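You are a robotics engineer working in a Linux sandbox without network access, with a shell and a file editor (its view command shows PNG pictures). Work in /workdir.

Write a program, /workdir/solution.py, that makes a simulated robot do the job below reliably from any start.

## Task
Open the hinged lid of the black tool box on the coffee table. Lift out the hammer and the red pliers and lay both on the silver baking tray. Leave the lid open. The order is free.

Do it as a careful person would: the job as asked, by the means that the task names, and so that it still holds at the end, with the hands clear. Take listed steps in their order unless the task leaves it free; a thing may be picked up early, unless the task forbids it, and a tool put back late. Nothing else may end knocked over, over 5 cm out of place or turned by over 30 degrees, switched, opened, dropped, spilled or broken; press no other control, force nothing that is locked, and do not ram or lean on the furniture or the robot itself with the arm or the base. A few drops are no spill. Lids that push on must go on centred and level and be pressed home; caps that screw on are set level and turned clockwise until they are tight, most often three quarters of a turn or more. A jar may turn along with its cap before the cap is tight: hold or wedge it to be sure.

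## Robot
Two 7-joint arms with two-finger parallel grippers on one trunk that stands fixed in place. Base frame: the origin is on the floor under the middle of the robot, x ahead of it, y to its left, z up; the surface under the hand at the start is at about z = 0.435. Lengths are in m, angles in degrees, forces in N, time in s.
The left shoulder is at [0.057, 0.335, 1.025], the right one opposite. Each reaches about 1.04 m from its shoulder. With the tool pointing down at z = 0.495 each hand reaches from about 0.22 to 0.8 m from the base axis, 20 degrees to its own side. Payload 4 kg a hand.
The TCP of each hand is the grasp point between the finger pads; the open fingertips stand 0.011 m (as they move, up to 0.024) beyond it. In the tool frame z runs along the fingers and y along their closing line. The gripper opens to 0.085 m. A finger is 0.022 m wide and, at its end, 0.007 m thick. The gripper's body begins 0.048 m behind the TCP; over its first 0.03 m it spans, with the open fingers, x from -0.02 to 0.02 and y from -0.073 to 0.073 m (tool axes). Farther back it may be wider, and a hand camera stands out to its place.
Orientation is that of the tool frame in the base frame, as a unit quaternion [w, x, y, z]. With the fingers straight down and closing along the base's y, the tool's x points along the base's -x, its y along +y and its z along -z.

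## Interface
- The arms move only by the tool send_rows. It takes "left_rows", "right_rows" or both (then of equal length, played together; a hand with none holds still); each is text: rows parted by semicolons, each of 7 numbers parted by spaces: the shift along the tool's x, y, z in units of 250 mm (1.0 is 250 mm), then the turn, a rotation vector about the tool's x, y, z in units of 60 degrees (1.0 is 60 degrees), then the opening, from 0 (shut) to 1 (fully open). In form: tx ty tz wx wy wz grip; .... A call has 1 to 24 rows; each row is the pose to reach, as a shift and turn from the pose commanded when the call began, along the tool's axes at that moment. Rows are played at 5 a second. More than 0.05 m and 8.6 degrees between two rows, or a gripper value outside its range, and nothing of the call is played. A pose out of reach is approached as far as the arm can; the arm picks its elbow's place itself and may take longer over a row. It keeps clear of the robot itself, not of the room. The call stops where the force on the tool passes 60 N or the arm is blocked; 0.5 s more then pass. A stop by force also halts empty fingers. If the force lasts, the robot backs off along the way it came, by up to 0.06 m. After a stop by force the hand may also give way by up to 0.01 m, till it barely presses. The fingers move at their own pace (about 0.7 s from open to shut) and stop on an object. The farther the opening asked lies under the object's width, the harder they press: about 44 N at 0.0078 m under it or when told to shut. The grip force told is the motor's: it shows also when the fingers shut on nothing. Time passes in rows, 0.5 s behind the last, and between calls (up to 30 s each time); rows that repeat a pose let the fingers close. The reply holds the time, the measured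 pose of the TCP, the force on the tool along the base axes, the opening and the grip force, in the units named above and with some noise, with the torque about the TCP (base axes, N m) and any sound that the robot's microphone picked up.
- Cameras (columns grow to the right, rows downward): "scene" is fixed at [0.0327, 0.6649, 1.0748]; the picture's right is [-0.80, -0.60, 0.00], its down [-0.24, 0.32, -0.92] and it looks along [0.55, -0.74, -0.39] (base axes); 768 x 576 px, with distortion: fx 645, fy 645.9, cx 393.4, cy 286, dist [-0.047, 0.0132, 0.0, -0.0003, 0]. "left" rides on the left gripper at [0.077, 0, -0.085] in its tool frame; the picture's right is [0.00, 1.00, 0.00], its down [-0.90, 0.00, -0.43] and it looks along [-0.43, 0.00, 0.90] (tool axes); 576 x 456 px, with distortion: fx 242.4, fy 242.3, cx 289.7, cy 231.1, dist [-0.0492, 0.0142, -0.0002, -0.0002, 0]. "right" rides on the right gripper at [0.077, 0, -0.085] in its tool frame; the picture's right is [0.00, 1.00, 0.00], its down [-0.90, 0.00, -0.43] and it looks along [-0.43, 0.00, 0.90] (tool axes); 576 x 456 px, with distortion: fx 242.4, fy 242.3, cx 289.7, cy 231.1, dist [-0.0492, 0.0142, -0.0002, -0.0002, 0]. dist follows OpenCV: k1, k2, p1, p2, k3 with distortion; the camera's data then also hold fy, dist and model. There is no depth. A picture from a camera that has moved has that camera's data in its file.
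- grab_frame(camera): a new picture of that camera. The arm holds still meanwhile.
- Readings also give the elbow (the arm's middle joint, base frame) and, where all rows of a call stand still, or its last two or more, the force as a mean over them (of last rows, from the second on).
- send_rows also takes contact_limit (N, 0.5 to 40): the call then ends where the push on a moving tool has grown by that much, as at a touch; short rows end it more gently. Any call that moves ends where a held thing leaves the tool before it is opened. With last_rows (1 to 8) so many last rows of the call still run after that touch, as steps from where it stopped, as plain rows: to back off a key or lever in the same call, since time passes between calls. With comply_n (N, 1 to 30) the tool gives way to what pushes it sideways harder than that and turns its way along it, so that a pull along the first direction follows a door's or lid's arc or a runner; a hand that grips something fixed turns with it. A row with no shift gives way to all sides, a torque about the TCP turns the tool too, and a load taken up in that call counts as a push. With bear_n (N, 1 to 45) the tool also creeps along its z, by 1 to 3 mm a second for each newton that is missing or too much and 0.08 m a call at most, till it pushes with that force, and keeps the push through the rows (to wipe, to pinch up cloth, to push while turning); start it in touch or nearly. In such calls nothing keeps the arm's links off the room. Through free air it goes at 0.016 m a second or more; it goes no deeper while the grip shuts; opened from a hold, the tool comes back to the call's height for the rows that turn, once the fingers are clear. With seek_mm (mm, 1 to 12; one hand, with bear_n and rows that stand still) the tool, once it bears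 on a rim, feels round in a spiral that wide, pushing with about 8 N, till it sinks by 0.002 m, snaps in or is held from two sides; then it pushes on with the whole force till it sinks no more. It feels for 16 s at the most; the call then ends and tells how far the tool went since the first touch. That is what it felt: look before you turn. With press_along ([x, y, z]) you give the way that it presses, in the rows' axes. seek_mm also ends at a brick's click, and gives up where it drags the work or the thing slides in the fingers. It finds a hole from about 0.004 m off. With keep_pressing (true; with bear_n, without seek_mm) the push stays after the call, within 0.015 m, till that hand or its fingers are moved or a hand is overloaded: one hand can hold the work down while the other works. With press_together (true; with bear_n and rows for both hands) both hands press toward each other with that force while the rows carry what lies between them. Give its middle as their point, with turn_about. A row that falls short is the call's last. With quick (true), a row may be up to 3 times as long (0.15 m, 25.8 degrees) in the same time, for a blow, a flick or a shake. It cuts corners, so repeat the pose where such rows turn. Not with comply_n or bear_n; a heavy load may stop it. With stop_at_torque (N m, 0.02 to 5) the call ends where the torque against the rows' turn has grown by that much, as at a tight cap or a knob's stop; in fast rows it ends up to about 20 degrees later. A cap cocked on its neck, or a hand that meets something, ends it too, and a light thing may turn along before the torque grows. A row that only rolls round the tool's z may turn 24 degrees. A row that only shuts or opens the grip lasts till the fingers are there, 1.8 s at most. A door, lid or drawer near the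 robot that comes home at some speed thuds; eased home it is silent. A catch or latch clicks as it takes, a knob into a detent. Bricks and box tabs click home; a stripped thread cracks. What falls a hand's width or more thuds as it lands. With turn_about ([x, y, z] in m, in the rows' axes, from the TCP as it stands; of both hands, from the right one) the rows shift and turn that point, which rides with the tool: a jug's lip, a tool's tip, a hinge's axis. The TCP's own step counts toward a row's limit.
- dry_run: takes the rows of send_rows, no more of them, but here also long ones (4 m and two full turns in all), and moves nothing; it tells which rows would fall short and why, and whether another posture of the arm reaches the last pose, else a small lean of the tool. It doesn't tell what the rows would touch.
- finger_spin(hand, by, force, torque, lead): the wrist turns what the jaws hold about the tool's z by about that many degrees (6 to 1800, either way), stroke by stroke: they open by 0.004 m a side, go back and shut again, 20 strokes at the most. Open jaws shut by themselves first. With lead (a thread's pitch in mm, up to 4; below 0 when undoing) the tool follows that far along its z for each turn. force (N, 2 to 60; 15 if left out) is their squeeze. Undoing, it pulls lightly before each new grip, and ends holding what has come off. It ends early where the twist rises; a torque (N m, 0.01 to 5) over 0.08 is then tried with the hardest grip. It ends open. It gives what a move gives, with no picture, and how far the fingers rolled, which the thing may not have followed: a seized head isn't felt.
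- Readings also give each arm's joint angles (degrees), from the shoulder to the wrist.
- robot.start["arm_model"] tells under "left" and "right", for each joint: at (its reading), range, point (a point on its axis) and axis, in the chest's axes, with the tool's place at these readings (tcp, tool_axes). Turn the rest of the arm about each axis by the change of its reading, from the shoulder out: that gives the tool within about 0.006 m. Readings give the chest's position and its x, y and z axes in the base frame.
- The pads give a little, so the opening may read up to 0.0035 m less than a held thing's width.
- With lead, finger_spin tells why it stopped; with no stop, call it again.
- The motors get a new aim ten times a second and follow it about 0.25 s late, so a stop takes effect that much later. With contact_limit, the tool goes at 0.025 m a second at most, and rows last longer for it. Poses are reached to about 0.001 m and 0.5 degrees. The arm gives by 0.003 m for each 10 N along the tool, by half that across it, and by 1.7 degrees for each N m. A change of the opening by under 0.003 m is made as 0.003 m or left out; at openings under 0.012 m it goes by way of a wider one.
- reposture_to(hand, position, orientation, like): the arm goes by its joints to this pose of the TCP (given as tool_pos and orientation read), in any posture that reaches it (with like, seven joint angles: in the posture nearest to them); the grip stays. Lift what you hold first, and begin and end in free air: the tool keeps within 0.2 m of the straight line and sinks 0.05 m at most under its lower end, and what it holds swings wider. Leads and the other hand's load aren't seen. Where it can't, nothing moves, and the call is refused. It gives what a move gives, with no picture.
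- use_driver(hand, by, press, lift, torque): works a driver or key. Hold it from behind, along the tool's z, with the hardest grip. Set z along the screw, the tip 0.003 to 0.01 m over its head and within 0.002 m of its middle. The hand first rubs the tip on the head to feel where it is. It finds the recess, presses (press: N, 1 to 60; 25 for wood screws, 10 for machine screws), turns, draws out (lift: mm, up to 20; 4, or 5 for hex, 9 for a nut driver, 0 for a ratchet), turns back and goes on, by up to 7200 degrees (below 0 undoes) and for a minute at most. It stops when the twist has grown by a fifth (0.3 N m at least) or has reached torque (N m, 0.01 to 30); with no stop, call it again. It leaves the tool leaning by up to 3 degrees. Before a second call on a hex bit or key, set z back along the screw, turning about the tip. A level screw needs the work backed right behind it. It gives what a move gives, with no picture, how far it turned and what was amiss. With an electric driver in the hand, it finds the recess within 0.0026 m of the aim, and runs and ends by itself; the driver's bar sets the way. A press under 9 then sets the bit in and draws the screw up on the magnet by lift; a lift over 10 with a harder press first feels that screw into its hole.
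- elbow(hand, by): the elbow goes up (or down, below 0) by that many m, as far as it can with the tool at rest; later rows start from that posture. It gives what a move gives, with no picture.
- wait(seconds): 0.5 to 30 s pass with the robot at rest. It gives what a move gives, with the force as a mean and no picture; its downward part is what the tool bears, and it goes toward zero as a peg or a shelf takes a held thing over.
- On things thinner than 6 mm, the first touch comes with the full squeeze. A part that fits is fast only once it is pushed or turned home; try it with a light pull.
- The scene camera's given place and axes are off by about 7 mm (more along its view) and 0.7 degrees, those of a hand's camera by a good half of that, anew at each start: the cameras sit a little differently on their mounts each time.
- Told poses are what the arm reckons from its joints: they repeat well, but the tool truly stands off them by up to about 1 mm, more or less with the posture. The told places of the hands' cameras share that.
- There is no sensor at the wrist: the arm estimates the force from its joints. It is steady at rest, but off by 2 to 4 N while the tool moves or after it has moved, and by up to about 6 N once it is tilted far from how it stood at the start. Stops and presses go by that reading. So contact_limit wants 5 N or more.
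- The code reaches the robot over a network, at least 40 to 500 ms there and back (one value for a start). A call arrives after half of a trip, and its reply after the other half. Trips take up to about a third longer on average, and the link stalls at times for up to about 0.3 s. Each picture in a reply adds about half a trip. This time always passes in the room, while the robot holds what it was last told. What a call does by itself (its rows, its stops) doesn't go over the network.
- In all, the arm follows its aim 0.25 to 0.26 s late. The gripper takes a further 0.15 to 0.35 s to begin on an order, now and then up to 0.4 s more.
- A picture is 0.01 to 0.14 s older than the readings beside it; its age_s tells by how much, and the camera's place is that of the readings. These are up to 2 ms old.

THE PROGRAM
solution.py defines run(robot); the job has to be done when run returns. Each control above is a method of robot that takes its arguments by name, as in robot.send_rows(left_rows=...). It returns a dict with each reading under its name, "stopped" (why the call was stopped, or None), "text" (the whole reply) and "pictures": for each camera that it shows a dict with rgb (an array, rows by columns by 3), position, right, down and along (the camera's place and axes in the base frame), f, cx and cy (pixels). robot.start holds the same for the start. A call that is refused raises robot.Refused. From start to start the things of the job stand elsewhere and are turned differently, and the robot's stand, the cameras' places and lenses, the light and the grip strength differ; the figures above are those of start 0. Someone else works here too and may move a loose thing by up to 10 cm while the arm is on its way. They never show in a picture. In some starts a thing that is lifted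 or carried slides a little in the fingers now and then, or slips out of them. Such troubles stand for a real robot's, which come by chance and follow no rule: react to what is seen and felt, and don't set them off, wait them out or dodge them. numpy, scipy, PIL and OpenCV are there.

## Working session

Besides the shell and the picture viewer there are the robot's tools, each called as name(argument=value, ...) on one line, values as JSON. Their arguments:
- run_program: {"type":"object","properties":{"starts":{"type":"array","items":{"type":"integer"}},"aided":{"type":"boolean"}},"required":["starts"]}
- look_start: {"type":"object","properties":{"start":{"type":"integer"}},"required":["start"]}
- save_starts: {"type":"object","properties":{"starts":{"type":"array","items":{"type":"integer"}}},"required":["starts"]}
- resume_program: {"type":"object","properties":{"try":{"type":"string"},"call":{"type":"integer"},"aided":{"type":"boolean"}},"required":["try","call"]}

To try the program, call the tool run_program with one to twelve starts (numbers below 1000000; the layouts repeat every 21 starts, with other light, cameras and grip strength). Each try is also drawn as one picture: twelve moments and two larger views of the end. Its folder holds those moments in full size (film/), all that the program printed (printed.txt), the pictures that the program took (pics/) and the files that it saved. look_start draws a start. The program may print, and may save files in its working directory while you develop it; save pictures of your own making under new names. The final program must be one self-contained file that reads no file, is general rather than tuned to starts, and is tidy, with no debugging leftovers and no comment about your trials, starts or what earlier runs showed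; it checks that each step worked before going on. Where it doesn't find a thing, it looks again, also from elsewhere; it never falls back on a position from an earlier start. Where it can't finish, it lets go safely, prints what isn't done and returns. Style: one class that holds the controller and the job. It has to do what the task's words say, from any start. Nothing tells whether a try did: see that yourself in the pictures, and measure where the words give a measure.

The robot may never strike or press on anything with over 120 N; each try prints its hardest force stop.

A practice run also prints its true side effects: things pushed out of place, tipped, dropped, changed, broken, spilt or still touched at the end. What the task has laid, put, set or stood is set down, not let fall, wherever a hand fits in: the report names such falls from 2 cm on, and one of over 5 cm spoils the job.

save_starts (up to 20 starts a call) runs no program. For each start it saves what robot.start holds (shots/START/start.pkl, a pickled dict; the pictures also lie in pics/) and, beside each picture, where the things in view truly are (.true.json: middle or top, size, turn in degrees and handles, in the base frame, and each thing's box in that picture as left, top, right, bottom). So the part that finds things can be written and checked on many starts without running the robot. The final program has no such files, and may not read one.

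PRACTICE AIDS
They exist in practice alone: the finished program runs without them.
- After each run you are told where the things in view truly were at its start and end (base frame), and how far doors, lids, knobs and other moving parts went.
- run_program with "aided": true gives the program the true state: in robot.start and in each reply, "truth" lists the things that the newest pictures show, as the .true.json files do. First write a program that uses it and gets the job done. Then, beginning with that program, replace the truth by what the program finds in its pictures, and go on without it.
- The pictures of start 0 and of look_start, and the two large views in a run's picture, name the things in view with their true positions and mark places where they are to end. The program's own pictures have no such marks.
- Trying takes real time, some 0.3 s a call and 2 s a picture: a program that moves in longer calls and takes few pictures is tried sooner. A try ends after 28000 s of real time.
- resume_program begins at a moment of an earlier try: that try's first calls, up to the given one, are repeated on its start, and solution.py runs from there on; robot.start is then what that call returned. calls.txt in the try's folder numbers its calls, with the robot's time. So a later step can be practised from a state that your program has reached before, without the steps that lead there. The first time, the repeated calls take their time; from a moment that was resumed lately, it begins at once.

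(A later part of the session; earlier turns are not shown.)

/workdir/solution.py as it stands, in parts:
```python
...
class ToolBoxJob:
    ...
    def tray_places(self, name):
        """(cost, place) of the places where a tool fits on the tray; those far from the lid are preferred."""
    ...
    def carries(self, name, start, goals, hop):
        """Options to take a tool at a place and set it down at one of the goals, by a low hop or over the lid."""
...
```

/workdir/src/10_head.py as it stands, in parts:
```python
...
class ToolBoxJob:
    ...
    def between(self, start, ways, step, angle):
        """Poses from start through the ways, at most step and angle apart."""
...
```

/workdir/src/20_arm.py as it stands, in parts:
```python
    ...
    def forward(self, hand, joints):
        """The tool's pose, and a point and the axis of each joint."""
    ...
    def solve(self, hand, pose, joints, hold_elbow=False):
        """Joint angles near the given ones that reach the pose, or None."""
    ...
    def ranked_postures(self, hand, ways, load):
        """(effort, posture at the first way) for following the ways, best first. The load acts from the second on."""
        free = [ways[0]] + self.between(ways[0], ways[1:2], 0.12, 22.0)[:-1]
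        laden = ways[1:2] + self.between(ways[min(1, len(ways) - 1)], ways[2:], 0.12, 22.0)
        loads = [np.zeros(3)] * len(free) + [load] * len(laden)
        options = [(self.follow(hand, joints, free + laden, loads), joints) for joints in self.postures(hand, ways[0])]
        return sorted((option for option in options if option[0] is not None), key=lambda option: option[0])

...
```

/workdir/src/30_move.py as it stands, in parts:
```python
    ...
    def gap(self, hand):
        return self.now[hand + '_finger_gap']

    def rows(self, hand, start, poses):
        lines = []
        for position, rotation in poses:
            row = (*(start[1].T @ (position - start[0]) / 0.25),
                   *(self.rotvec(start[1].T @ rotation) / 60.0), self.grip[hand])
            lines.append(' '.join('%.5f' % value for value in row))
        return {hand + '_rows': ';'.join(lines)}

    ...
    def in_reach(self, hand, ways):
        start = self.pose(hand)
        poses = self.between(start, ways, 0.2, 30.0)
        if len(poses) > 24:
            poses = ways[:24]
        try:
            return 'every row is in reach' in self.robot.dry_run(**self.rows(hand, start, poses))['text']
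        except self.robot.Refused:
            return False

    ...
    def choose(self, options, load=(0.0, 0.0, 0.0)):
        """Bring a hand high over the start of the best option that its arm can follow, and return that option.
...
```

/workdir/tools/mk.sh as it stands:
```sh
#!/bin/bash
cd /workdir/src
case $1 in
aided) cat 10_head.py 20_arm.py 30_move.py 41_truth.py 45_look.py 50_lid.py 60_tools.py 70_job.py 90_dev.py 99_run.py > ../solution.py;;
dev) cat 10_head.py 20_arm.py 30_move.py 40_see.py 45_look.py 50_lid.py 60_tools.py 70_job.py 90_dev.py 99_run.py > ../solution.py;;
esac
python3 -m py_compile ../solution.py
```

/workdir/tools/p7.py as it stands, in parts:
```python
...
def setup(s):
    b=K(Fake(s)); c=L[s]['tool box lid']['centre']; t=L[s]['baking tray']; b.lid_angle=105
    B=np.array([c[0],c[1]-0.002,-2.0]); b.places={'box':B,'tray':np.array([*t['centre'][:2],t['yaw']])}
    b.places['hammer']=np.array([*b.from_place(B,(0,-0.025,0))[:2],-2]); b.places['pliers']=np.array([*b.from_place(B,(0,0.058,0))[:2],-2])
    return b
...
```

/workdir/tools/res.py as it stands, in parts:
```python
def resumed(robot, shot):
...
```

```bash
cd /workdir && cat src/60_tools.py src/70_job.py src/90_dev.py src/99_run.py
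```

```text
    # ----------------------------------------------------------- the tools

    def holder_at(self, place):
        """The box or the tray, if the place lies in it."""
        for holder, (half, _) in self.FLOORS.items():
            if holder in self.places and (np.abs(self.to_place(self.places[holder], place)[:2]) < half).all():
                return holder
        return None

    def floor_at(self, place):
        holder = self.holder_at(place)
        return self.FLOORS[holder][1] if holder else self.TABLE

    def body(self, name, place):
        x, y, radius = np.array(self.BODY[name]).T
        return np.c_[self.from_place(place, np.c_[x, y, radius + self.floor_at(place)]), radius]

    def floor_margin(self, holder, balls):
        """How far the balls lie inside the flat floor of the box or the tray."""
        offset = np.abs(self.to_place(self.places[holder], balls[:, :3])[:, :2])
        return float((self.FLOORS[holder][0] - offset - balls[:, 3:]).min())

    def other_tools(self, name):
        bodies = [self.body(other, self.places[other]) for other in self.BODY if other != name and other in self.places]
        return np.vstack(bodies + [np.empty((0, 4))])

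    @staticmethod
    def apart(balls, others):
        return (cdist(balls[:, :3], others[:, :3]) - balls[:, 3:] - others[:, 3]).min(initial=1.0)

    def on_tray(self, name):
        body = self.body(name, self.places[name])
        return self.floor_margin('tray', body) > -0.01 and self.apart(body, self.other_tools(name)) > -0.006

    def holding_pose(self, place, grasp):
        position, rotation = self.placed(place, *grasp.pose)
        return position + (0.0, 0.0, self.floor_at(place)), rotation

    def held_place(self, pose, grasp):
        """The place under a tool that is held in a hand at the pose."""
        rotation = pose[1] @ grasp.pose[1].T
        return np.array([*(pose[0] - rotation @ grasp.pose[0])[:2], self.rotvec(rotation)[2]])

    def room_along(self, balls, ways):
        """Least distance from the box of balls that ride with the hand along the ways."""
        poses = self.between(ways[0], ways[1:], 0.02, 20.0)
        return self.clearance(np.vstack([self.posed(balls, pose) for pose in poses]))

    def approach(self, grasp, place, laden):
        """(cost, ways) from high above down to a tool's place, slanting where the lid overhangs; None if blocked."""
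        pose, shape = self.holding_pose(place, grasp), self.hand_shape(grasp.hand, grasp.gap)
        if (self.stretch(grasp.hand, [pose]) == np.inf or self.clearance(self.posed(shape, pose)) < 0.004
                or self.apart(self.posed(shape, pose), self.other_tools(grasp.tool)) < 0.002):
            return None
        if laden:
            x, y, radius = np.array(self.BODY[grasp.tool]).T
            shape = np.vstack([shape, np.c_[(np.c_[x, y, radius] - grasp.pose[0]) @ grasp.pose[1], radius]])
        inside, back = self.holder_at(place) == 'box', -self.box_axes()[1]
        least, ample = (0.004, 0.011) if inside else (0.01, 0.035)
        options = []
        for high, low in ((0.0, 0.0), (0.05, 0.0), (0.09, 0.025), (0.15, 0.06))[:1 if inside else 4]:
            ways = [self.shifted(self.raised(pose, self.SAFE), high * back),
                    self.shifted(self.raised(pose, self.HOVER), low * back), pose]
            room, stretch = self.room_along(shape, ways), self.stretch(grasp.hand, ways)
            if room > least and stretch < np.inf:
                options.append((5.0 * high + stretch + max(0.0, ample - room) / (ample - least), ways))
            if room > ample:
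                break
        return min(options, key=lambda option: option[0], default=None)

    def grasps(self, name, place, secure):
        """(cost, grasp, ways down to it) for a tool at a place. Secure grasps are deep enough to carry it high."""
        found = []
        for hand, (x, y, yaw, gap, width), flip, pitch in itertools.product(
                self.HANDS, self.GRIPS[name], (0, 180), (0, -9, 9, -17, 17, -25, 25)):
            options = []
            for roll in (0, -4, 4, -8, 8, -12, 12, -16, 16, -24, 24):
                rotation = (self.turn('z', yaw) @ self.turn('x', roll) @ self.turn('y', pitch)
                            @ self.DOWN @ self.turn('z', flip))
                tips = np.array([x, y, np.abs(rotation[2, :2]) @ (0.011, gap / 2 + 0.007)])
                grasp = Grasp(hand, name, (tips - rotation[:, 2] * self.tip_reach(gap), rotation), gap, width)
                depth = self.WAIST[name] - tips[2] + 0.007 * abs(rotation[2, 0])
                cost = pitch ** 2 / 700.0 + roll ** 2 / 400.0
                if depth > (0.004 if secure else -0.002) and all(cost < option[0] for option in options):
                    down = self.approach(grasp, place, secure)
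                    options += [(cost + down[0], grasp, down[1])] if down else []
            found += sorted(options, key=lambda option: option[0])[:1]
        return found

    def tray_places(self, name):
        """(cost, place) of the places where a tool fits on the tray; those far from the lid are preferred."""
        tray, found, others = self.places['tray'], [], self.other_tools(name)
        for x, y, yaw in itertools.product(np.linspace(-0.105, 0.105, 7), np.linspace(-0.075, 0.075, 11),
                                           range(0, 360, 15)):
            if abs(self.wrap(tray[2] + yaw - self.places[name][2])) < 120.0:
                place = np.array([*self.from_place(tray, (x, y, 0.0))[:2], tray[2] + yaw])
                body = self.body(name, place)
                edge = self.floor_margin('tray', body)
                if edge > 0.008 and self.apart(body, others) > 0.015:
                    cost = (max(0.0, 0.028 - edge) + max(0.0, 0.04 - self.apart(body, others))) / 0.025
                    found.append((cost + max(0.0, 0.03 - abs(y)) * 12.0 + abs(self.wrap(yaw, 180.0)) / 60.0, place))
        return found

    def relay_places(self, name):
        """(cost, place) of the places in the box from which a tool can be brought to the tray."""
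        box, found, goals, onward = self.places['box'], [], self.tray_places(name), {}
        along = box[2] + 180.0 * round((self.places[name][2] - box[2]) / 180.0)
        for x, y, yaw in itertools.product((-0.065, 0.0, 0.065), (-0.02, 0.0, 0.022), (0.0, -20.0, 20.0)):
            place = np.array([*self.from_place(box, (x, y, 0.0))[:2], along + yaw])
            body = self.body(name, place)
            if (self.floor_margin('box', body) < 0.008 or self.apart(body, self.other_tools(name)) < 0.008
                    or np.linalg.norm(place[:2] - self.places[name][:2]) < 0.01):
                continue
            best = np.inf
            for cost, grasp, _ in self.grasps(name, place, True):
                key = grasp.hand, grasp.pose[1].tobytes()
                if cost < best and key not in onward:
                    onward[key] = min((put[0] for put in self.puts(grasp, None, goals, False)), default=np.inf)
                best = min(best, cost + onward.get(key, np.inf))
            found.append((best + 3.0 * abs(x) + abs(yaw) / 100.0, place))
        return found

    def puts(self, grasp, start, goals, hop):
        """(cost, ways from the start to the goal, ways up from there) for the best of the goals."""
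        best, ranked = [], []
        for cost, place in goals:
            ranked.append((cost + self.stretch(grasp.hand, [self.holding_pose(place, grasp)]), cost, place))
        for least, cost, place in sorted(ranked, key=lambda entry: entry[0]):
            if least == np.inf or len(best) >= 4 and least > best[3][0]:
                break
            down = self.approach(grasp, place, not hop)
            if down is None:
                continue
            ways = down[1]
            if hop:
                ways = [self.shifted(pose, (0.0, 0.0, self.HOP)) for pose in (start, ways[2])] + ways[2:]
                if self.room_along(self.hand_shape(grasp.hand, grasp.gap), ways) < 0.004:
                    continue
            best = sorted(best + [(cost + down[0], ways, down[1][1::-1])], key=lambda option: option[0])
        return best

    def carries(self, name, start, goals, hop):
        """Options to take a tool at a place and set it down at one of the goals, by a low hop or over the lid."""
        options = []
        for cost, grasp, down in self.grasps(name, start, not hop):
            for more, ways, up in self.puts(grasp, down[2], goals, hop)[:2]:
                ways = down + ways + up if hop else down + down[:1] + ways
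                options.append((cost + more, grasp.hand, ways, grasp))
        return options

    def holds(self, grasp):
        return self.grip[grasp.hand] == 0.0 and 0.55 * grasp.width < self.gap(grasp.hand) < 1.5 * grasp.width

    def pick(self, grasp, hover):
        """Go down to a tool, fingertips on the floor, and shut on it. False if it is not there."""
        hand, name = grasp.hand, grasp.tool
        self.set_gap(hand, grasp.gap)
        if not (self.go(hand, [hover]) and self.stayed(name, hand)):
            return False
        pose = self.holding_pose(self.places[name], grasp)
        if self.creep(hand, [self.shifted(pose, (0.0, 0.0, 0.006))]):
            self.feel(hand, (0.0, 0.0, -0.01))
        self.note('at ' + name, hand, (self.pose(hand)[0] - pose[0]).round(4))
        if self.stayed(name, hand) and self.is_at(hand, pose, 0.02):
            self.set_gap(hand, 0.0)
        self.note('shut', hand, self.now[hand + '_gripper_force'])
        return self.holds(grasp)

    def set_down(self, grasp, pose):
        """Lower the tool in the hand until it is borne, then let go. False if it is not borne or was lost."""
        hand = grasp.hand
        self.creep(hand, [self.shifted(pose, (0.0, 0.0, 0.012))])
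        for limit in (8.0, 12.0):
            borne = self.holds(grasp) and self.feel(hand, (0.0, 0.0, pose[0][2] - 0.015 - self.pose(hand)[0][2]), limit)
            self.note('down', hand, (self.pose(hand)[0] - pose[0]).round(4))
            if self.pose(hand)[0][2] < pose[0][2] + 0.004:
                break
        if not (borne and self.holds(grasp) and self.is_at(hand, pose, 0.025)):
            return False
        self.set_gap(hand, grasp.gap)
        return True

    def carry(self, grasp, holder, goals, hop):
        """Carry the tool in the hand to one of the goals and set it down there.

        Gives whether it was, and the ways up from where the hand then is.
        """
        hand, up = grasp.hand, []
        for _ in range(4):
            before = self.places[holder]
            puts = self.puts(grasp, self.holding_pose(self.places[grasp.tool], grasp), goals, hop)
            put = next((put for put in puts if self.can_follow(hand, put[1], self.WEIGHT[grasp.tool])), None)
            if put is None:
                break
            _, ways, up = put
            move = self.creep if hop else self.go
            if move(hand, ways[:2]) and self.stayed(holder, hand) and self.set_down(grasp, ways[2]):
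                return True, up
            if hop or not self.holds(grasp) or not self.go(hand, up):
                break
            goals = [(cost, self.carried_along(place, before, self.places[holder])) for cost, place in goals]
        return False, up

    def transfer(self, name):
        """One attempt to bring a tool from where it was seen to the tray. True if it was set down there.

        A tool in the box that cannot be taken securely, or by an arm that reaches the tray, is
        only moved to a better place in the box.
        """
        boxed, weight = self.holder_at(self.places[name]) == 'box', self.WEIGHT[name]
        for holder, hop in (('tray', False), ('box', True)) if boxed else (('tray', True), ('tray', False)):
            goals = self.tray_places(name) if holder == 'tray' else self.relay_places(name)
            option = self.choose(self.carries(name, self.places[name], goals, hop), (0.0, 0.0, -weight))
            if option:
                break
        else:
            return False
        _, hand, (high, hover, *_), grasp = option
        done, up = False, [hover, high]
        if self.pick(grasp, hover):
            taken = self.pose(hand)
            if hop or self.creep(hand, [hover], weight + 12.0) and self.go(hand, [high]):
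                done, ways = self.carry(grasp, holder, goals, hop)
                up = ways or up
            self.note('carried', hand, done)
            if self.holds(grasp):
                if not hop:
                    self.go(hand, [pose for pose in up if pose[0][2] > self.pose(hand)[0][2]] + [high, hover])
                self.creep(hand, [self.shifted(taken, (0.0, 0.0, self.HOP))])
                self.set_down(grasp, taken)
                up = [hover, high]
            self.places[name] = self.held_place(self.pose(hand), grasp)
        self.set_gap(hand, grasp.gap)
        if self.pose(hand)[0][2] < self.HOVER - 0.05:
            self.nudge(hand, (0.0, 0.0, 0.025))
        self.go(hand, [pose for pose in up if pose[0][2] > self.pose(hand)[0][2]], 0.03)
        return done and holder == 'tray'

    # ------------------------------------------------------------- the job

    def open_lid(self):
        for push in (30.0, 30.0, 36.0, 42.0, 45.0):
            if not self.find('box'):
                return False
            if self.lid_angle == self.LID_OPEN:
                return True
            if self.free_catch('right', 'left', push) and self.find('box') and self.lid_angle != self.LID_OPEN:
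                self.swing_lid('right')
        return self.find('box') and self.lid_angle == self.LID_OPEN

    def bring(self, name):
        """See to it that a tool lies on the tray, and was set down there rather than dropped."""
        for _ in range(7):
            if not self.find(name):
                return False
            if name in self.laid and self.on_tray(name):
                return True
            self.laid.discard(name)
            if self.transfer(name):
                self.laid.add(name)
        return self.find(name) and name in self.laid and self.on_tray(name)

    def work(self):
        for hand in self.HANDS:
            picture = self.picture(hand)
            for name in self.FLOORS:
                if name not in self.places:
                    self.spot(name, picture)
        missing = []
        if not self.find('tray'):
            missing.append('the tray was not found')
        if not self.open_lid():
            missing.append('the lid is not open')
        for name in self.BODY:
            if missing or not self.bring(name):
                missing.append('the %s could not be laid on the tray' % name)
        for hand in self.HANDS:
            self.park(hand)
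        print('Not done: ' + '; '.join(missing) + '.' if missing else 'Done.')


    def note(self, tag, hand, *more):
        n = self.now
        print(tag, n['clock'], hand, n[hand + '_tool_pos'], 'F', n[hand + '_force'], 'T', n[hand + '_ft_torque'], 'gap', self.gap(hand),
              *more, (n.get('stopped') or '')[:70])

    def truth(self, cam):
        self.call('grab_frame', camera=cam)
        return {t['name']: t for t in self.now['truth']}

    def log(self, *what):
        print(*what)

def run(robot):
    ToolBoxJob(robot).work()
```

```bash
cd /workdir && cat > src/90_dev.py <<'EOF'


    def note(self, tag, hand, *more):
        n = self.now
        self.log(tag, hand, n[hand + '_tool_pos'], 'F', n[hand + '_force'], 'T', n[hand + '_ft_torque'], 'gap', self.gap(hand),
              *more, (n.get('stopped') or '')[:70])

    def log(self, *what):
        with open('log.txt', 'a') as f:
            print(self.now.get('clock'), *what, file=f)
EOF
ls runs | tail -30; cat runs/028_start118/printed.txt | tail -80 | cut -c1-220; cat tools/off.py tools/res.py tools/p7.py
```

```text
017_start73
018_start15
018_start4
018_start42
018_start62
019_start15
019_start4
019_start42
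019_start62
020_start62
021_start62
022_start62
023_start105
023_start119
024_start119
025_start119
026_start119
027_start119
028_start106
028_start107
028_start109
028_start111
028_start112
028_start114
028_start118
028_start119
028_start120
028_start123
028_start125
028_start126
spot hammer [0.721 0.155 0.   ] (0, [0.439, 0.47])
choose left 2.22 1.22 [2.0, 45.0, -30.0, 80.0, -150.0, -54.0, 140.0]
choose left 2.23 1.22 [2.0, 45.0, -30.0, 80.0, 30.0, 54.0, -40.0]
choose left 2.59 1.82 [-0.0, 40.0, -30.0, 92.0, -145.0, -39.0, 134.0]
choose left 2.61 1.82 [-0.0, 40.0, -30.0, 92.0, 35.0, 39.0, -46.0]
choose left 2.1 1.85 [3.0, 51.0, -30.0, 67.0, 25.0, 68.0, -33.0]
spot hammer [0.721 0.155 0.   ] (0, [0.439, 0.47])
stayed hammer [0. 0. 0.]
at hammer 439.2 left [0.6271, 0.1542, 0.4601] F [-2.9, -1.2, -1.3] T [0.12, -0.2, 0.1] gap 0.048 [ 0.0011 -0.0008 -0.0003] stopped in row 6 (left hand): the force on the tool changed by as much
spot hammer [0.721 0.155 0.   ] (0, [0.439, 0.47])
stayed hammer [0. 0. 0.]
shut 440.6 left [0.6292, 0.156, 0.4627] F [-2.6, 2.6, 3.8] T [-0.16, -0.05, 0.02] gap 0.024 21.2 
spot box [0.72  0.154 0.   ] 105.0
stayed box [0. 0. 0.]
down 447.2 left [0.6256, 0.1337, 0.4642] F [-3.5, 0.7, -3.5] T [-0.15, -0.44, 0.14] gap 0.024 [ 0.0006 -0.0003  0.0038] stopped in row 8 (left hand): the force on the tool changed by as much
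carried 448.4 left [0.625, 0.134, 0.4646] F [-2.8, 0.7, -2.1] T [-0.07, -0.34, 0.09] gap 0.0484 True 
choose left 0.41 0.04 [6.0, 61.0, -30.0, 45.0, 26.0, 79.0, 153.0]
spot box [0.72  0.154 0.   ] 105.0
spot pliers [0.719 0.213 0.   ] (1, [0.437, 0.456])
spot hammer [0.718 0.134 0.   ] (0, [0.439, 0.47])
choose left 2.35 1.23 [-5.0, 49.0, -45.0, 81.0, -140.0, -56.0, 132.0]
choose left 2.35 1.23 [2.0, 45.0, -30.0, 81.0, 27.0, 51.0, -38.0]
choose left 2.47 1.16 [2.0, 45.0, -30.0, 81.0, 27.0, 51.0, -38.0]
choose left 2.47 1.16 [-5.0, 49.0, -45.0, 81.0, -140.0, -56.0, 132.0]
choose left 1.6 1.26 [3.0, 50.0, -30.0, 68.0, 21.0, 65.0, -31.0]
spot hammer [0.718 0.134 0.   ] (0, [0.439, 0.47])
stayed hammer [0. 0. 0.]
at hammer 525.6 left [0.6223, 0.1354, 0.462] F [-0.5, -1.8, -1.8] T [0.33, -0.13, -0.19] gap 0.0484 [-0.0007 -0.0001 -0.0006] stopped in row 6 (left hand): the force on the tool changed by as much
spot hammer [0.718 0.134 0.   ] (0, [0.439, 0.47])
stayed hammer [0. 0. 0.]
shut 526.9 left [0.6234, 0.1347, 0.4638] F [-1.1, 0.0, 2.7] T [0.41, -0.19, -0.35] gap 0.0244 20.7 
spot box [0.72  0.154 0.   ] 105.0
stayed box [0. 0. 0.]
down 534.0 left [0.6255, 0.155, 0.4635] F [-1.2, -1.1, -3.8] T [0.11, 0.09, 0.03] gap 0.0244 [ 0.0005 -0.0005  0.0009] stopped in row 9 (left hand): the force on the tool changed by as much
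carried 535.3 left [0.6256, 0.155, 0.4636] F [-1.1, -1.5, -1.0] T [0.13, 0.09, 0.03] gap 0.048 True 
choose left 0.4 0.04 [6.0, 61.0, -30.0, 45.0, 26.0, 79.0, 153.0]
spot box [0.72  0.154 0.   ] 105.0
spot pliers [0.719 0.213 0.   ] (1, [0.437, 0.456])
spot hammer [ 0.72   0.153 -1.   ] (0, [0.439, 0.47])
choose left 2.22 1.22 [2.0, 45.0, -30.0, 80.0, -150.0, -54.0, 141.0]
choose left 2.23 1.22 [2.0, 45.0, -30.0, 80.0, 30.0, 54.0, -39.0]
choose left 2.91 1.3 [2.0, 45.0, -30.0, 80.0, -150.0, -54.0, 141.0]
choose left 2.93 1.3 [2.0, 45.0, -30.0, 80.0, 30.0, 54.0, -39.0]
choose left 2.09 1.85 [3.0, 51.0, -30.0, 67.0, 25.0, 68.0, -32.0]
spot hammer [ 0.72   0.153 -1.   ] (0, [0.439, 0.47])
stayed hammer [0. 0. 0.]
at hammer 613.8 left [0.6257, 0.154, 0.4602] F [0.4, -1.8, -1.5] T [0.19, 0.21, 0.11] gap 0.0484 [ 0.0007 -0.0007 -0.0002] stopped in row 6 (left hand): the force on the tool changed by as much
spot hammer [ 0.72   0.153 -1.   ] (0, [0.439, 0.47])
stayed hammer [0. 0. 0.]
shut 615.2 left [0.6269, 0.1542, 0.4626] F [0.2, -0.6, -0.4] T [-0.03, 0.13, -0.15] gap 0.024 20.5 
spot box [0.72  0.154 0.   ] 105.0
stayed box [0. 0. 0.]
down 622.0 left [0.6252, 0.1345, 0.4629] F [0.4, -1.1, -5.3] T [0.16, 0.21, 0.08] gap 0.024 [0.0002 0.0005 0.0025] stopped in row 9 (left hand): the force on the tool changed by as much
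carried 623.4 left [0.6243, 0.1346, 0.463] F [1.1, -0.6, -2.2] T [0.09, 0.33, 0.05] gap 0.0484 True 
choose left 0.41 0.04 [6.0, 61.0, -30.0, 45.0, 26.0, 79.0, 153.0]
spot box [0.72  0.154 0.   ] 105.0
spot pliers [0.719 0.213 0.   ] (1, [0.437, 0.456])
spot hammer [0.718 0.135 0.   ] (0, [0.439, 0.47])
choose left 2.35 1.23 [-5.0, 49.0, -45.0, 81.0, -140.0, -56.0, 132.0]
choose left 2.35 1.23 [2.0, 45.0, -30.0, 81.0, 26.0, 51.0, -38.0]
choose left 2.47 1.16 [2.0, 45.0, -30.0, 81.0, 26.0, 51.0, -38.0]
choose left 2.47 1.16 [-5.0, 49.0, -45.0, 81.0, -140.0, -56.0, 132.0]
choose left 1.59 1.26 [3.0, 50.0, -30.0, 68.0, 21.0, 65.0, -31.0]
spot hammer [0.718 0.135 0.   ] (0, [0.439, 0.47])
stayed hammer [0. 0. 0.]
at hammer 699.9 left [0.6226, 0.1376, 0.4618] F [-0.9, -1.9, -1.1] T [0.21, 0.01, 0.08] gap 0.0484 [-0.0004  0.0011 -0.0008] stopped in row 6 (left hand): the force on the tool changed by as much
spot hammer [0.718 0.135 0.   ] (0, [0.439, 0.47])
stayed hammer [0. 0. 0.]
shut 701.3 left [0.6235, 0.1367, 0.4638] F [-2.0, -1.4, 3.0] T [0.19, -0.04, -0.07] gap 0.0244 20.4 
spot box [0.72  0.154 0.   ] 105.0
stayed box [0. 0. 0.]
down 708.1 left [0.6256, 0.1557, 0.4639] F [-1.0, -1.5, -1.8] T [0.2, 0.11, 0.1] gap 0.0244 [0.0006 0.0002 0.0013] stopped in row 9 (left hand): the force on the tool changed by as much
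carried 709.3 left [0.6257, 0.1557, 0.464] F [-0.4, -1.8, -0.9] T [0.21, 0.16, 0.05] gap 0.048 True 
choose left 0.4 0.04 [6.0, 61.0, -30.0, 45.0, 26.0, 79.0, 153.0]
spot box [0.72  0.154 0.   ] 105.0
spot pliers [0.719 0.213 0.   ] (1, [0.437, 0.456])
spot hammer [ 0.72   0.154 -1.   ] (0, [0.439, 0.47])
choose left 0.29 0.0 [-73.0, 39.0, -75.0, 99.0, -141.0, -73.0, -11.0]
choose right 0.24 0.0 [-20.0, 18.0, 10.0, 101.0, -4.0, 61.0, -148.0]
Not done: the hammer could not be laid on the tray; the pliers could not be laid on the tray.
import sys,pickle,time,itertools,numpy as np
sys.path.insert(0,'/workdir/tools')
from layouts import L
def build(*parts):
    ns={}; exec(compile(''.join(open('/workdir/src/'+p).read() for p in parts),'job','exec'),ns); return ns['ToolBoxJob']
class Fake:
    def __init__(s,n): s.start=pickle.load(open(f'/workdir/shots/{n}/start.pkl','rb'))


def resumed(robot, shot):
    import pickle
    class R:
        pass
    r = R(); r.start = pickle.load(open('/workdir/shots/%d/start.pkl' % shot, 'rb'))
    b = ToolBoxJob(r); b.robot = robot
    b.call('wait', seconds=0.5)
    for h in b.HANDS: b.grip[h] = min(1.0, b.gap(h) / 0.085)
    return b
from off import *
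np.set_printoptions(precision=3,suppress=True)
J=build('10_head.py','20_arm.py','30_move.py','50_lid.py','60_tools.py','90_dev.py')
class Stop(Exception): pass
class K(J):
    def set_gap(s,*a): pass
    def rise(s,h): return True
    def make_room(s,*a): pass
    def log(s,*a): s.lg=a
    def reposture(s,h,p,j): s.j=j; return True
    def in_reach(s,*a): return True
    def choose(s,o,load):
        s.o=J.choose(s,o,load); s.n=len(o); return s.o
    def pick(s,*a): raise Stop
def plan(b,n,quiet=False):
    for k in range(3):
        t0=time.time()
        try: b.transfer(n); print('  ',n,'NONE',b.n,round(time.time()-t0,1)); return False
        except Stop: pass
        o=b.o; g=o[3]; w=o[2]; hop=w[-1][0][2]>0.6; put=w[-3] if hop else w[-1]
        b.places[n]=b.held_place(put,g); H=b.holder_at(b.places[n]); body=b.body(n,b.places[n])
        if not quiet: print('  ',n,H,'hop' if hop else '',b.lg[1],round(float(b.lg[2]),2),[int(q) for q in b.lg[4]],'z',g.pose[1][:,2].round(2),'cam',g.pose[1][0,0].round(),'put',b.to_place(b.places[H],b.places[n]*[1,1,0])[:2],round(b.wrap(b.places[n][2]-b.places[H][2],180)),'edge',round(b.floor_margin(H,body),3),b.n,round(time.time()-t0,1))
        if H=='tray': return True
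def setup(s):
    b=K(Fake(s)); c=L[s]['tool box lid']['centre']; t=L[s]['baking tray']; b.lid_angle=105
    B=np.array([c[0],c[1]-0.002,-2.0]); b.places={'box':B,'tray':np.array([*t['centre'][:2],t['yaw']])}
    b.places['hammer']=np.array([*b.from_place(B,(0,-0.025,0))[:2],-2]); b.places['pliers']=np.array([*b.from_place(B,(0,0.058,0))[:2],-2])
    return b
if __name__=='__main__':
  for s in [int(a) for a in sys.argv[1:]] or range(21):
    b=setup(s); print(s,b.places['box'],b.places['tray'])
    for n in ('hammer','pliers'): plan(b,n)
```

```bash
cd /workdir && grep -n "" runs/028_start118/calls.txt | sed -n 60,130p | cut -c1-260; head -50 runs/028_start118/printed.txt | cut -c1-200
```

```text
60:60 132.2 s send_rows
61:61 136.5 s reposture_to
62:62 136.6 s dry_run
63:63 137.3 s send_rows
64:64 137.4 s grab_frame
65:65 138.3 s reposture_to
66:66 138.4 s dry_run
67:67 139.1 s send_rows
68:68 139.2 s grab_frame
69:69 149.6 s reposture_to
70:70 149.7 s dry_run
71:71 150.4 s reposture_to
72:72 150.5 s dry_run
73:73 160.2 s reposture_to
74:74 160.3 s dry_run
75:75 168.7 s reposture_to
76:76 168.8 s dry_run
77:77 171.1 s reposture_to
78:78 171.2 s dry_run
79:79 172.5 s send_rows
80:80 174.3 s send_rows
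81:81 174.4 s grab_frame
82:82 179.8 s send_rows
83:83 181.9 s send_rows
84:84 183.9 s send_rows
85:85 184.0 s grab_frame
86:86 185.7 s send_rows
87:87 185.8 s dry_run
88:88 188.7 s send_rows
89:89 188.8 s grab_frame
90:90 190.4 s send_rows
91:91 192.7 s send_rows
92:92 194.0 s send_rows
93:93 194.8 s send_rows
94:94 195.9 s send_rows
95:95 199.3 s send_rows
96:96 209.0 s reposture_to
97:97 209.1 s dry_run
98:98 210.2 s send_rows
99:99 210.3 s grab_frame
100:100 220.8 s reposture_to
101:101 220.9 s dry_run
102:102 231.9 s reposture_to
103:103 232.0 s dry_run
104:104 243.1 s reposture_to
105:105 243.1 s dry_run
106:106 253.9 s reposture_to
107:107 253.9 s dry_run
108:108 256.1 s reposture_to
109:109 256.1 s dry_run
110:110 257.5 s send_rows
111:111 259.4 s send_rows
112:112 259.5 s grab_frame
113:113 264.9 s send_rows
114:114 267.2 s send_rows
115:115 269.2 s send_rows
116:116 269.3 s grab_frame
117:117 270.7 s send_rows
118:118 270.7 s dry_run
119:119 273.7 s send_rows
120:120 273.7 s grab_frame
121:121 275.3 s send_rows
122:122 277.7 s send_rows
123:123 279.0 s send_rows
124:124 279.8 s send_rows
125:125 280.9 s send_rows
126:126 284.1 s send_rows
127:127 294.3 s reposture_to
128:128 294.4 s dry_run
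129:129 295.7 s send_rows
130:130 295.8 s grab_frame
spot box [0.718 0.161 0.   ] 0.0
spot tray [ 0.617 -0.183 -3.   ] (0, [0.435, 0.453])
choose right 0.11 0.1 [-1.0, 46.0, -30.0, 77.0, 24.0, 63.0, 147.0]
spot tray [ 0.617 -0.183 -3.   ] (0, [0.435, 0.453])
choose left 0.44 0.13 [5.0, 60.0, -30.0, 46.0, -154.0, -79.0, -27.0]
choose right 0.29 0.0 [-73.0, 39.0, -75.0, 99.0, -141.0, -73.0, -11.0]
spot box [0.718 0.16  0.   ] 0.0
choose right 0.35 0.15 [-3.0, 61.0, -45.0, 66.0, 7.0, 50.0, 67.0]
choose left 0.22 0.0 [-73.0, 39.0, -75.0, 99.0, -141.0, -73.0, -11.0]
spot box [0.718 0.16  0.   ] 0.0
stayed box [0. 0. 0.]
choose left 2.12 -0.37 [-51.0, 85.0, -75.0, 71.0, -167.0, -53.0, -64.0]
spot box [0.718 0.16  0.   ] 0.0
stayed box [0. 0. 0.]
spot box [0.718 0.16  0.   ] 0.0
stayed box [0. 0. 0.]
pry 68.0 left [0.6917, 0.262, 0.5266] F [-4.1, 25.0, -4.9] T [-0.02, 0.12, -0.84] gap 0.0868 [-38.9, 121.3, -81.2, 40.9, -149.2, -56.5, -42.6] [[-68.7, 85.1, 510.0], [17.0, 88.8, 551.9]] 
pry 73.3 left [0.686, 0.2566, 0.541] F [-3.8, 28.9, -7.0] T [0.65, 0.08, -0.87] gap 0.0868 [-47.8, 125.2, -78.5, 54.5, -155.4, -43.2, -16.8] [[-64.5, 80.1, 508.9], [-1.6, 82.8, 580.7]] 
choose left 0.3 0.06 [5.0, 60.0, -30.0, 46.0, -154.0, -79.0, -27.0]
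choose right 0.27 0.0 [-73.0, 39.0, -75.0, 99.0, -141.0, -73.0, -11.0]
spot box [0.72  0.156 0.   ] 0.0
choose right 1.32 0.19 [51.0, 59.0, 10.0, 56.0, -153.0, -41.0, -65.0]
choose left 0.21 0.0 [-73.0, 39.0, -75.0, 99.0, -141.0, -73.0, -11.0]
spot box [0.72  0.156 0.   ] 0.0
stayed box [0. 0. 0.]
spot box [0.72  0.156 0.   ] 0.0
stayed box [0. 0. 0.]
bar 117.7 right [0.6898, 0.1527, 0.6464] F [0.9, -0.6, 0.6] T [0.13, 0.34, 0.13] gap 0.0221 
bar up 119.7 right [0.6894, 0.1429, 0.6564] F [3.8, 4.2, -3.5] T [0.01, 0.42, 0.09] gap 0.0221 [ 0.9 -0.6  0.6] 9.251451265684636 
swung 128.5 right [0.6888, -0.0534, 0.6481] F [-1.6, 2.8, -5.5] T [0.16, 0.49, 0.34] gap 0.0221 101.88355634339113 
choose left 0.52 0.23 [6.0, 60.0, -30.0, 45.0, -154.0, -79.0, -27.0]
spot box [0.72  0.154 0.   ] 105.0
choose left 0.23 0.0 [6.0, 60.0, -30.0, 45.0, -154.0, -79.0, -27.0]
spot box [0.72  0.154 0.   ] 105.0
spot pliers [0.719 0.213 0.   ] (1, [0.437, 0.456])
spot hammer [0.72  0.129 0.   ] (0, [0.439, 0.47])
choose left 2.13 1.18 [0.0, 44.0, -30.0, 82.0, 22.0, 48.0, -34.0]
choose left 2.17 1.11 [0.0, 44.0, -30.0, 82.0, 22.0, 48.0, -34.0]
choose left 2.18 1.11 [-7.0, 49.0, -45.0, 82.0, -143.0, -52.0, 135.0]
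choose left 2.19 1.18 [11.0, 41.0, -10.0, 82.0, 3.0, 46.0, -20.0]
choose left 1.59 1.38 [1.0, 50.0, -30.0, 69.0, 17.0, 63.0, -28.0]
spot hammer [0.72  0.129 0.   ] (0, [0.439, 0.47])
stayed hammer [0. 0. 0.]
at hammer 183.9 left [0.6252, 0.1312, 0.4637] F [-2.0, -0.9, 0.0] T [-0.01, -0.17, 0.1] gap 0.0484 [ 0.0002 -0.0008 -0.0008] stopped in row 6 (left hand): the force on the tool changed by as much
spot hammer [0.72  0.129 0.   ] (0, [0.439, 0.47])
stayed hammer [0. 0. 0.]
shut 185.7 left [0.6253, 0.1315, 0.4649] F [0.1, -1.0, 2.5] T [0.04, -0.12, -0.02] gap 0.0244 20.6 
spot box [0.72  0.154 0.   ] 105.0
stayed box [0. 0. 0.]
down 192.7 left [0.626, 0.1569, 0.4669] F [-0.4, -2.7, -2.1] T [0.33, 0.12, 0.11] gap 0.0244 [ 0.001  -0.0001  0.0024] stopped in row 9 (left hand): the force on the tool changed by as much
```

```bash
cd /workdir && python3 - <<'EOF'
import re
s=open('src/30_move.py').read()
s=s.replace("""            return 'every row is in reach' in self.robot.dry_run(**self.rows(hand, start, poses))['text']
""","""            text = self.robot.dry_run(**self.rows(hand, start, poses))['text']
            if 'every row is in reach' not in text: self.log('dry', len(poses), [p[0].round(3).tolist() for p in poses], text)
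            return 'every row is in reach' in text
""")
open('src/30_move.py','w').write(s)
EOF
tools/mk.sh aided; python3 - <<'EOF'
s=open('/workdir/solution.py').read()
s=s[:s.index('def run(robot)')]+open('/workdir/tools/res.py').read()+'''
def run(robot):
    b=resumed(robot,13)
    b.lid_angle=105.0
    b.places={'box':np.array([0.72,0.154,0]),'tray':np.array([0.617,-0.183,-3.]),'hammer':np.array([0.72,0.129,0]),'pliers':np.array([0.719,0.213,0])}
    b.log=print
    name='hammer'
    goals=b.tray_places(name)
    o=b.choose(b.carries(name,b.places[name],goals,False),(0,0,-6.5))
    print(o is not None)
'''
open('/workdir/solution.py','w').write(s)
EOF
```

```text
(no output)
```

resume_program(try="028_start118", call=68, aided=true)

```text
start 118: the program ran to its end; ended at 156 s after 9 calls; force stops 0; side effects: none; picture: runs/029_start118/film.png
truly, at the start (base frame, m): tool box lid middle [0.718, 0.161, 0.602], turned to -0.0 degrees (shut 0.0, open 105.0); baking tray middle [0.617, -0.183, 0.444], turned 177.0 degrees
truly, at the end (base frame, m): tool box lid middle [0.719, -0.021, 0.652], turned to 105.0 degrees (shut 0.0, open 105.0); hammer middle [0.72, 0.129, 0.455], turned 180.0 degrees; baking tray middle [0.617, -0.183, 0.444], turned 177.0 degrees; pliers middle [0.719, 0.222, 0.447], turned 180.0 degrees; tool box middle [0.72, 0.154, 0.496], turned 180.0 degrees
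truly, parts that move: tool box lid turns from 0 (shut) to 105 (open) degrees: -0 at the start, -0 to 105 on the way, 105 at the end
choose left 2.15 1.19 [-0.0, 44.0, -30.0, 82.0, 22.0, 48.0, -34.0]
dry 12 [[0.622, 0.132, 0.87], [0.622, 0.132, 0.75], [0.622, 0.132, 0.63], [0.622, 0.132, 0.466], [0.622, 0.132, 0.601], [0.622, 0.132, 0.735], [0.622, 0.132, 0.87], [0.57, -0.029, 0.87], [0.518, -0.19, 0.87], [0.518, -0.19, 0.75], [0.518, -0.19, 0.63], [0.518, -0.19, 0.466]] left hand would fall short: row 11, 12 (row 11: the arm would meet the other arm; short by 0.005 m and 0.0 degrees; no clear posture reaches the last pose from here; it does with the tool turned by [-1.0, -15.0, 2.0] degrees about the base axes)
choose left 2.2 1.12 [-0.0, 44.0, -30.0, 82.0, 22.0, 48.0, -34.0]
dry 12 [[0.622, 0.132, 0.87], [0.622, 0.132, 0.75], [0.622, 0.132, 0.63], [0.622, 0.132, 0.466], [0.622, 0.132, 0.601], [0.622, 0.132, 0.735], [0.622, 0.132, 0.87], [0.57, -0.036, 0.87], [0.517, -0.205, 0.87], [0.517, -0.205, 0.75], [0.517, -0.205, 0.63], [0.517, -0.205, 0.466]] left hand would fall short: row 10, 11, 12 (row 10: the arm would meet the other arm; short by 0.12 m and 0.0 degrees; no clear posture reaches the last pose from here; it does with the tool turned by [-1.0, -15.0, 2.0] degrees about the base axes)
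choose left 2.22 1.19 [11.0, 41.0, -10.0, 82.0, 2.0, 46.0, -20.0]
dry 12 [[0.622, 0.132, 0.87], [0.622, 0.132, 0.75], [0.622, 0.132, 0.63], [0.622, 0.132, 0.466], [0.622, 0.132, 0.601], [0.622, 0.132, 0.735], [0.622, 0.132, 0.87], [0.57, -0.029, 0.87], [0.518, -0.19, 0.87], [0.518, -0.19, 0.75], [0.518, -0.19, 0.63], [0.518, -0.19, 0.466]] left hand would fall short: row 11, 12 (row 11: the arm would meet the other arm; short by 0.004 m and 0.0 degrees; no clear posture reaches the last pose from here; it does with the tool turned by [-1.0, -15.0, 2.0] degrees about the base axes)
choose left 2.22 1.12 [-7.0, 49.0, -45.0, 82.0, 37.0, 52.0, -45.0]
dry 12 [[0.622, 0.132, 0.87], [0.622, 0.132, 0.75], [0.622, 0.132, 0.63], [0.622, 0.132, 0.466], [0.622, 0.132, 0.601], [0.622, 0.132, 0.735], [0.622, 0.132, 0.87], [0.57, -0.036, 0.87], [0.517, -0.205, 0.87], [0.517, -0.205, 0.75], [0.517, -0.205, 0.63], [0.517, -0.205, 0.466]] left hand would fall short: row 10, 11, 12 (row 10: the arm would meet the other arm; short by 0.116 m and 0.0 degrees; no clear posture reaches the last pose from here; it does with the tool turned by [-1.0, -15.0, 2.0] degrees about the base axes)
False
```

```bash
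cd /workdir/tools && cat > p8.py <<'EOF'
from p7 import *
b=setup(13)
for hand,j in (('right',[-73,39,-75,99,-141,-73,-11]),('right',[-20,18,10,101,-4,61,-148]),('left',[-73,39,-75,99,-141,-73,-11])):
    (p,R),pts,_=b.forward(hand,np.array(j,float)); print(hand,j,p,pts[1],pts[3],pts[5])
for P in ((0.42,-0.52,0.96),(0.3,-0.62,0.96),(0.35,-0.7,0.92),(0.25,-0.7,0.9)):
    pose=(np.array(P),b.DOWN)
    for e,j in b.ranked_postures('right',[pose],np.zeros(3)):
        (p,R),pts,_=b.forward('right',j); print(P,round(e,2),j.round(),pts[3],pts[5])
j=np.array([0,44,-30,82,22,48,-34.])
(p,R),pts,_=b.forward('left',j)
for P in b.between((p,R),[(np.array([0.518,-0.19,0.87]),R),(np.array([0.518,-0.19,0.466]),R)],0.1,20):
    j=b.solve('left',P,j); (p,_),pts,_=b.forward('left',j); print(p,j.round(),pts[3],pts[5])
print(b.arms['right']['range'])
EOF
python3 p8.py
```

```text
right [-73, 39, -75, 99, -141, -73, -11] [ 0.425 -0.517  0.961] [ 0.055 -0.332  1.025] [ 0.126 -0.582  1.356] [ 0.422 -0.519  1.271]
right [-20, 18, 10, 101, -4, 61, -148] [ 0.423 -0.516  0.964] [ 0.058 -0.335  1.025] [ 0.181 -0.38   1.425] [ 0.42  -0.518  1.273]
left [-73, 39, -75, 99, -141, -73, -11] [0.426 0.517 0.961] [0.055 0.331 1.025] [0.127 0.581 1.356] [0.423 0.519 1.271]
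(0.42, -0.52, 0.96) 0.13 [ -20.   18.   10.  101.   -4.   61. -148.] [ 0.183 -0.382  1.424] [ 0.42 -0.52  1.27]
(0.42, -0.52, 0.96) 0.15 [ -73.   39.  -75.   99. -141.  -73.  -11.] [ 0.124 -0.581  1.356] [ 0.42 -0.52  1.27]
(0.42, -0.52, 0.96) 0.15 [ -35.   19.  -10.  101.    4.   61. -156.] [ 0.167 -0.413  1.423] [ 0.42  -0.52   1.269]
(0.42, -0.52, 0.96) 0.22 [  -2.   20.   35.  102.  -13.   62. -139.] [ 0.208 -0.342  1.419] [ 0.42 -0.52  1.27]
(0.42, -0.52, 0.96) 0.33 [ -60.   25.  -45.  100. -161.  -63.    9.] [ 0.141 -0.483  1.408] [ 0.42 -0.52  1.27]
(0.42, -0.52, 0.96) 0.49 [ -50.   21.  -30.  100.   12.   62. -164.] [ 0.152 -0.45   1.418] [ 0.42  -0.52   1.269]
(0.42, -0.52, 0.96) 0.81 [ -50.   21.  -30.  100. -168.  -62.   16.] [ 0.152 -0.449  1.418] [ 0.42 -0.52  1.27]
(0.42, -0.52, 0.96) 0.94 [ -2.  20.  35. 102. 167. -62.  41.] [ 0.208 -0.342  1.418] [ 0.42  -0.52   1.269]
(0.42, -0.52, 0.96) 1.07 [-73.  39. -75.  99.  39.  73. 169.] [ 0.124 -0.582  1.356] [ 0.42 -0.52  1.27]
(0.42, -0.52, 0.96) 1.18 [ -60.   25.  -45.  100.   19.   63. -171.] [ 0.14  -0.483  1.408] [ 0.42  -0.52   1.269]
(0.3, -0.62, 0.96) 0.0 [ -74.   17.  -30.  106.   10.   60. -140.] [ 0.088 -0.45   1.427] [ 0.3  -0.62  1.27]
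(0.3, -0.62, 0.96) 0.05 [ -85.   21.  -45.  105.   16.   61. -147.] [ 0.066 -0.474  1.42 ] [ 0.3  -0.62  1.27]
(0.3, -0.62, 0.96) 0.07 [ -59.   15.  -10.  106.    3.   59. -133.] [ 0.112 -0.426  1.431] [ 0.3   -0.62   1.269]
(0.3, -0.62, 0.96) 0.13 [ -43.   15.   10.  107.   -3.   59. -126.] [ 0.135 -0.407  1.432] [ 0.3   -0.62   1.269]
(0.3, -0.62, 0.96) 0.15 [-100.   34.  -75.  105. -145.  -69.   13.] [ 0.012 -0.556  1.377] [ 0.3   -0.62   1.269]
(0.3, -0.62, 0.96) 0.17 [ -94.   26.  -60.  105. -155.  -64.   25.] [ 0.041 -0.507  1.406] [ 0.3  -0.62  1.27]
(0.3, -0.62, 0.96) 0.17 [ -94.   26.  -60.  105.   25.   64. -155.] [ 0.04  -0.507  1.406] [ 0.3  -0.62  1.27]
(0.3, -0.62, 0.96) 0.22 [ -23.   16.   35.  107.  -11.   60. -118.] [ 0.168 -0.383  1.428] [ 0.3  -0.62  1.27]
(0.3, -0.62, 0.96) 0.51 [ -85.   21.  -45.  105. -164.  -61.   33.] [ 0.066 -0.474  1.42 ] [ 0.3  -0.62  1.27]
(0.3, -0.62, 0.96) 0.83 [-100.   34.  -75.  105.   35.   69. -166.] [ 0.011 -0.556  1.377] [ 0.3  -0.62  1.27]
(0.3, -0.62, 0.96) 1.0 [ -74.   17.  -30.  106. -170.  -60.   40.] [ 0.088 -0.45   1.427] [ 0.3  -0.62  1.27]
(0.3, -0.62, 0.96) 1.16 [-23.  16.  35. 107. 169. -60.  62.] [ 0.168 -0.383  1.428] [ 0.3   -0.62   1.269]
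(0.35, -0.7, 0.92) 0.0 [ -71.   32.  -30.   92.   18.   61. -144.] [ 0.125 -0.542  1.382] [ 0.35 -0.7   1.23]
(0.35, -0.7, 0.92) 0.06 [ -80.   36.  -45.   92. -152.  -64.   28.] [ 0.097 -0.573  1.366] [ 0.35 -0.7   1.23]
(0.35, -0.7, 0.92) 0.06 [ -80.   36.  -45.   92.   28.   64. -152.] [ 0.097 -0.574  1.366] [ 0.35  -0.7    1.229]
(0.35, -0.7, 0.92) 0.07 [ -59.   29.  -10.   93.    6.   59. -133.] [ 0.162 -0.508  1.392] [ 0.35  -0.7    1.229]
(0.35, -0.7, 0.92) 0.1 [ -86.   43.  -60.   91. -141.  -69.   18.] [ 0.069 -0.611  1.338] [ 0.35 -0.7   1.23]
(0.35, -0.7, 0.92) 0.13 [ -45.   29.   10.   93.   -6.   59. -123.] [ 0.199 -0.478  1.393] [ 0.35  -0.7    1.229]
(0.35, -0.7, 0.92) 0.15 [ -91.   51.  -75.   91. -129.  -77.    9.] [ 0.046 -0.654  1.293] [ 0.35  -0.7    1.229]
(0.35, -0.7, 0.92) 0.22 [ -29.   31.   35.   94.  -20.   61. -110.] [ 0.25  -0.444  1.382] [ 0.35  -0.7    1.229]
(0.35, -0.7, 0.92) 0.37 [ -71.   32.  -30.   92. -162.  -61.   36.] [ 0.125 -0.542  1.382] [ 0.35 -0.7   1.23]
(0.35, -0.7, 0.92) 0.43 [ -86.   43.  -60.   91.   39.   69. -161.] [ 0.069 -0.611  1.338] [ 0.35  -0.7    1.229]
(0.35, -0.7, 0.92) 0.47 [-29.  31.  35.  94. 160. -61.  70.] [ 0.25  -0.444  1.382] [ 0.35  -0.7    1.229]
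(0.35, -0.7, 0.92) 1.22 [ -91.   51.  -75.   91.   51.   78. -171.] [ 0.045 -0.655  1.293] [ 0.35 -0.7   1.23]
(0.25, -0.7, 0.9) 0.0 [ -84.   28.  -30.  104.   17.   53. -133.] [ 0.073 -0.522  1.399] [ 0.25  -0.7    1.209]
(0.25, -0.7, 0.9) 0.05 [ -94.   32.  -45.  104.   27.   56. -143.] [ 0.039 -0.547  1.385] [ 0.25 -0.7   1.21]
(0.25, -0.7, 0.9) 0.07 [ -70.   25.  -10.  105.    5.   51. -122.] [ 0.114 -0.497  1.407] [ 0.25  -0.7    1.209]
(0.25, -0.7, 0.9) 0.08 [ -94.   32.  -45.  104. -153.  -56.   37.] [ 0.039 -0.547  1.385] [ 0.25 -0.7   1.21]
(0.25, -0.7, 0.9) 0.1 [-101.   38.  -60.  104. -142.  -61.   27.] [ 0.002 -0.579  1.359] [ 0.25  -0.7    1.209]
(0.25, -0.7, 0.9) 0.12 [-101.   38.  -60.  104.   38.   61. -153.] [ 0.001 -0.579  1.359] [ 0.25  -0.7    1.209]
(0.25, -0.7, 0.9) 0.13 [ -56.   24.   10.  105.   -5.   51. -112.] [ 0.153 -0.476  1.408] [ 0.25  -0.7    1.209]
(0.25, -0.7, 0.9) 0.15 [-106.   48.  -75.  104. -131.  -70.   16.] [-0.036 -0.621  1.313] [ 0.25  -0.7    1.209]
(0.25, -0.7, 0.9) 0.22 [-38.  27.  35. 106. -19.  53. -98.] [ 0.207 -0.453  1.399] [ 0.25  -0.7    1.209]
(0.25, -0.7, 0.9) 0.43 [ -84.   28.  -30.  104. -163.  -53.   47.] [ 0.073 -0.522  1.399] [ 0.25 -0.7   1.21]
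(0.25, -0.7, 0.9) 0.54 [-38.  27.  35. 106. 161. -53.  81.] [ 0.207 -0.453  1.399] [ 0.25  -0.7    1.209]
(0.25, -0.7, 0.9) 0.63 [-106.   48.  -75.  104.   49.   70. -164.] [-0.036 -0.622  1.313] [ 0.25  -0.7    1.209]
[0.596 0.051 0.873] [ 10.  44. -28.  81.  23.  48. -43.] [0.348 0.284 1.329] [0.546 0.094 1.175]
[ 0.57  -0.029  0.872] [ 21.  46. -26.  77.  24.  50. -51.] [0.343 0.23  1.319] [0.52  0.014 1.174]
[ 0.544 -0.109  0.871] [ 31.  49. -24.  69.  24.  54. -58.] [0.336 0.174 1.301] [ 0.494 -0.067  1.173]
[ 0.518 -0.19   0.87 ] [ 40.  54. -23.  58.  24.  60. -63.] [0.325 0.115 1.271] [ 0.467 -0.147  1.172]
[ 0.518 -0.19   0.789] [ 40.  60. -21.  62.  26.  50. -65.] [0.34  0.1   1.239] [ 0.467 -0.147  1.092]
[ 0.518 -0.19   0.708] [ 41.  66. -19.  63.  28.  42. -67.] [0.354 0.081 1.195] [ 0.467 -0.147  1.011]
[ 0.518 -0.19   0.628] [ 42.  74. -17.  61.  30.  36. -68.] [0.364 0.062 1.14 ] [ 0.467 -0.147  0.93 ]
[ 0.518 -0.19   0.547] [ 43.  83. -15.  55.  31.  32. -68.] [0.369 0.048 1.075] [ 0.468 -0.147  0.849]
[ 0.518 -0.19   0.466] [ 44.  94. -15.  46.  31.  31. -67.] [0.366 0.042 0.998] [ 0.468 -0.147  0.768]
[[-175.  175.]
 [-126.  126.]
 [-175.  175.]
 [   2.  145.]
 [-175.  175.]
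 [-117.  117.]
 [-175.  175.]]
```

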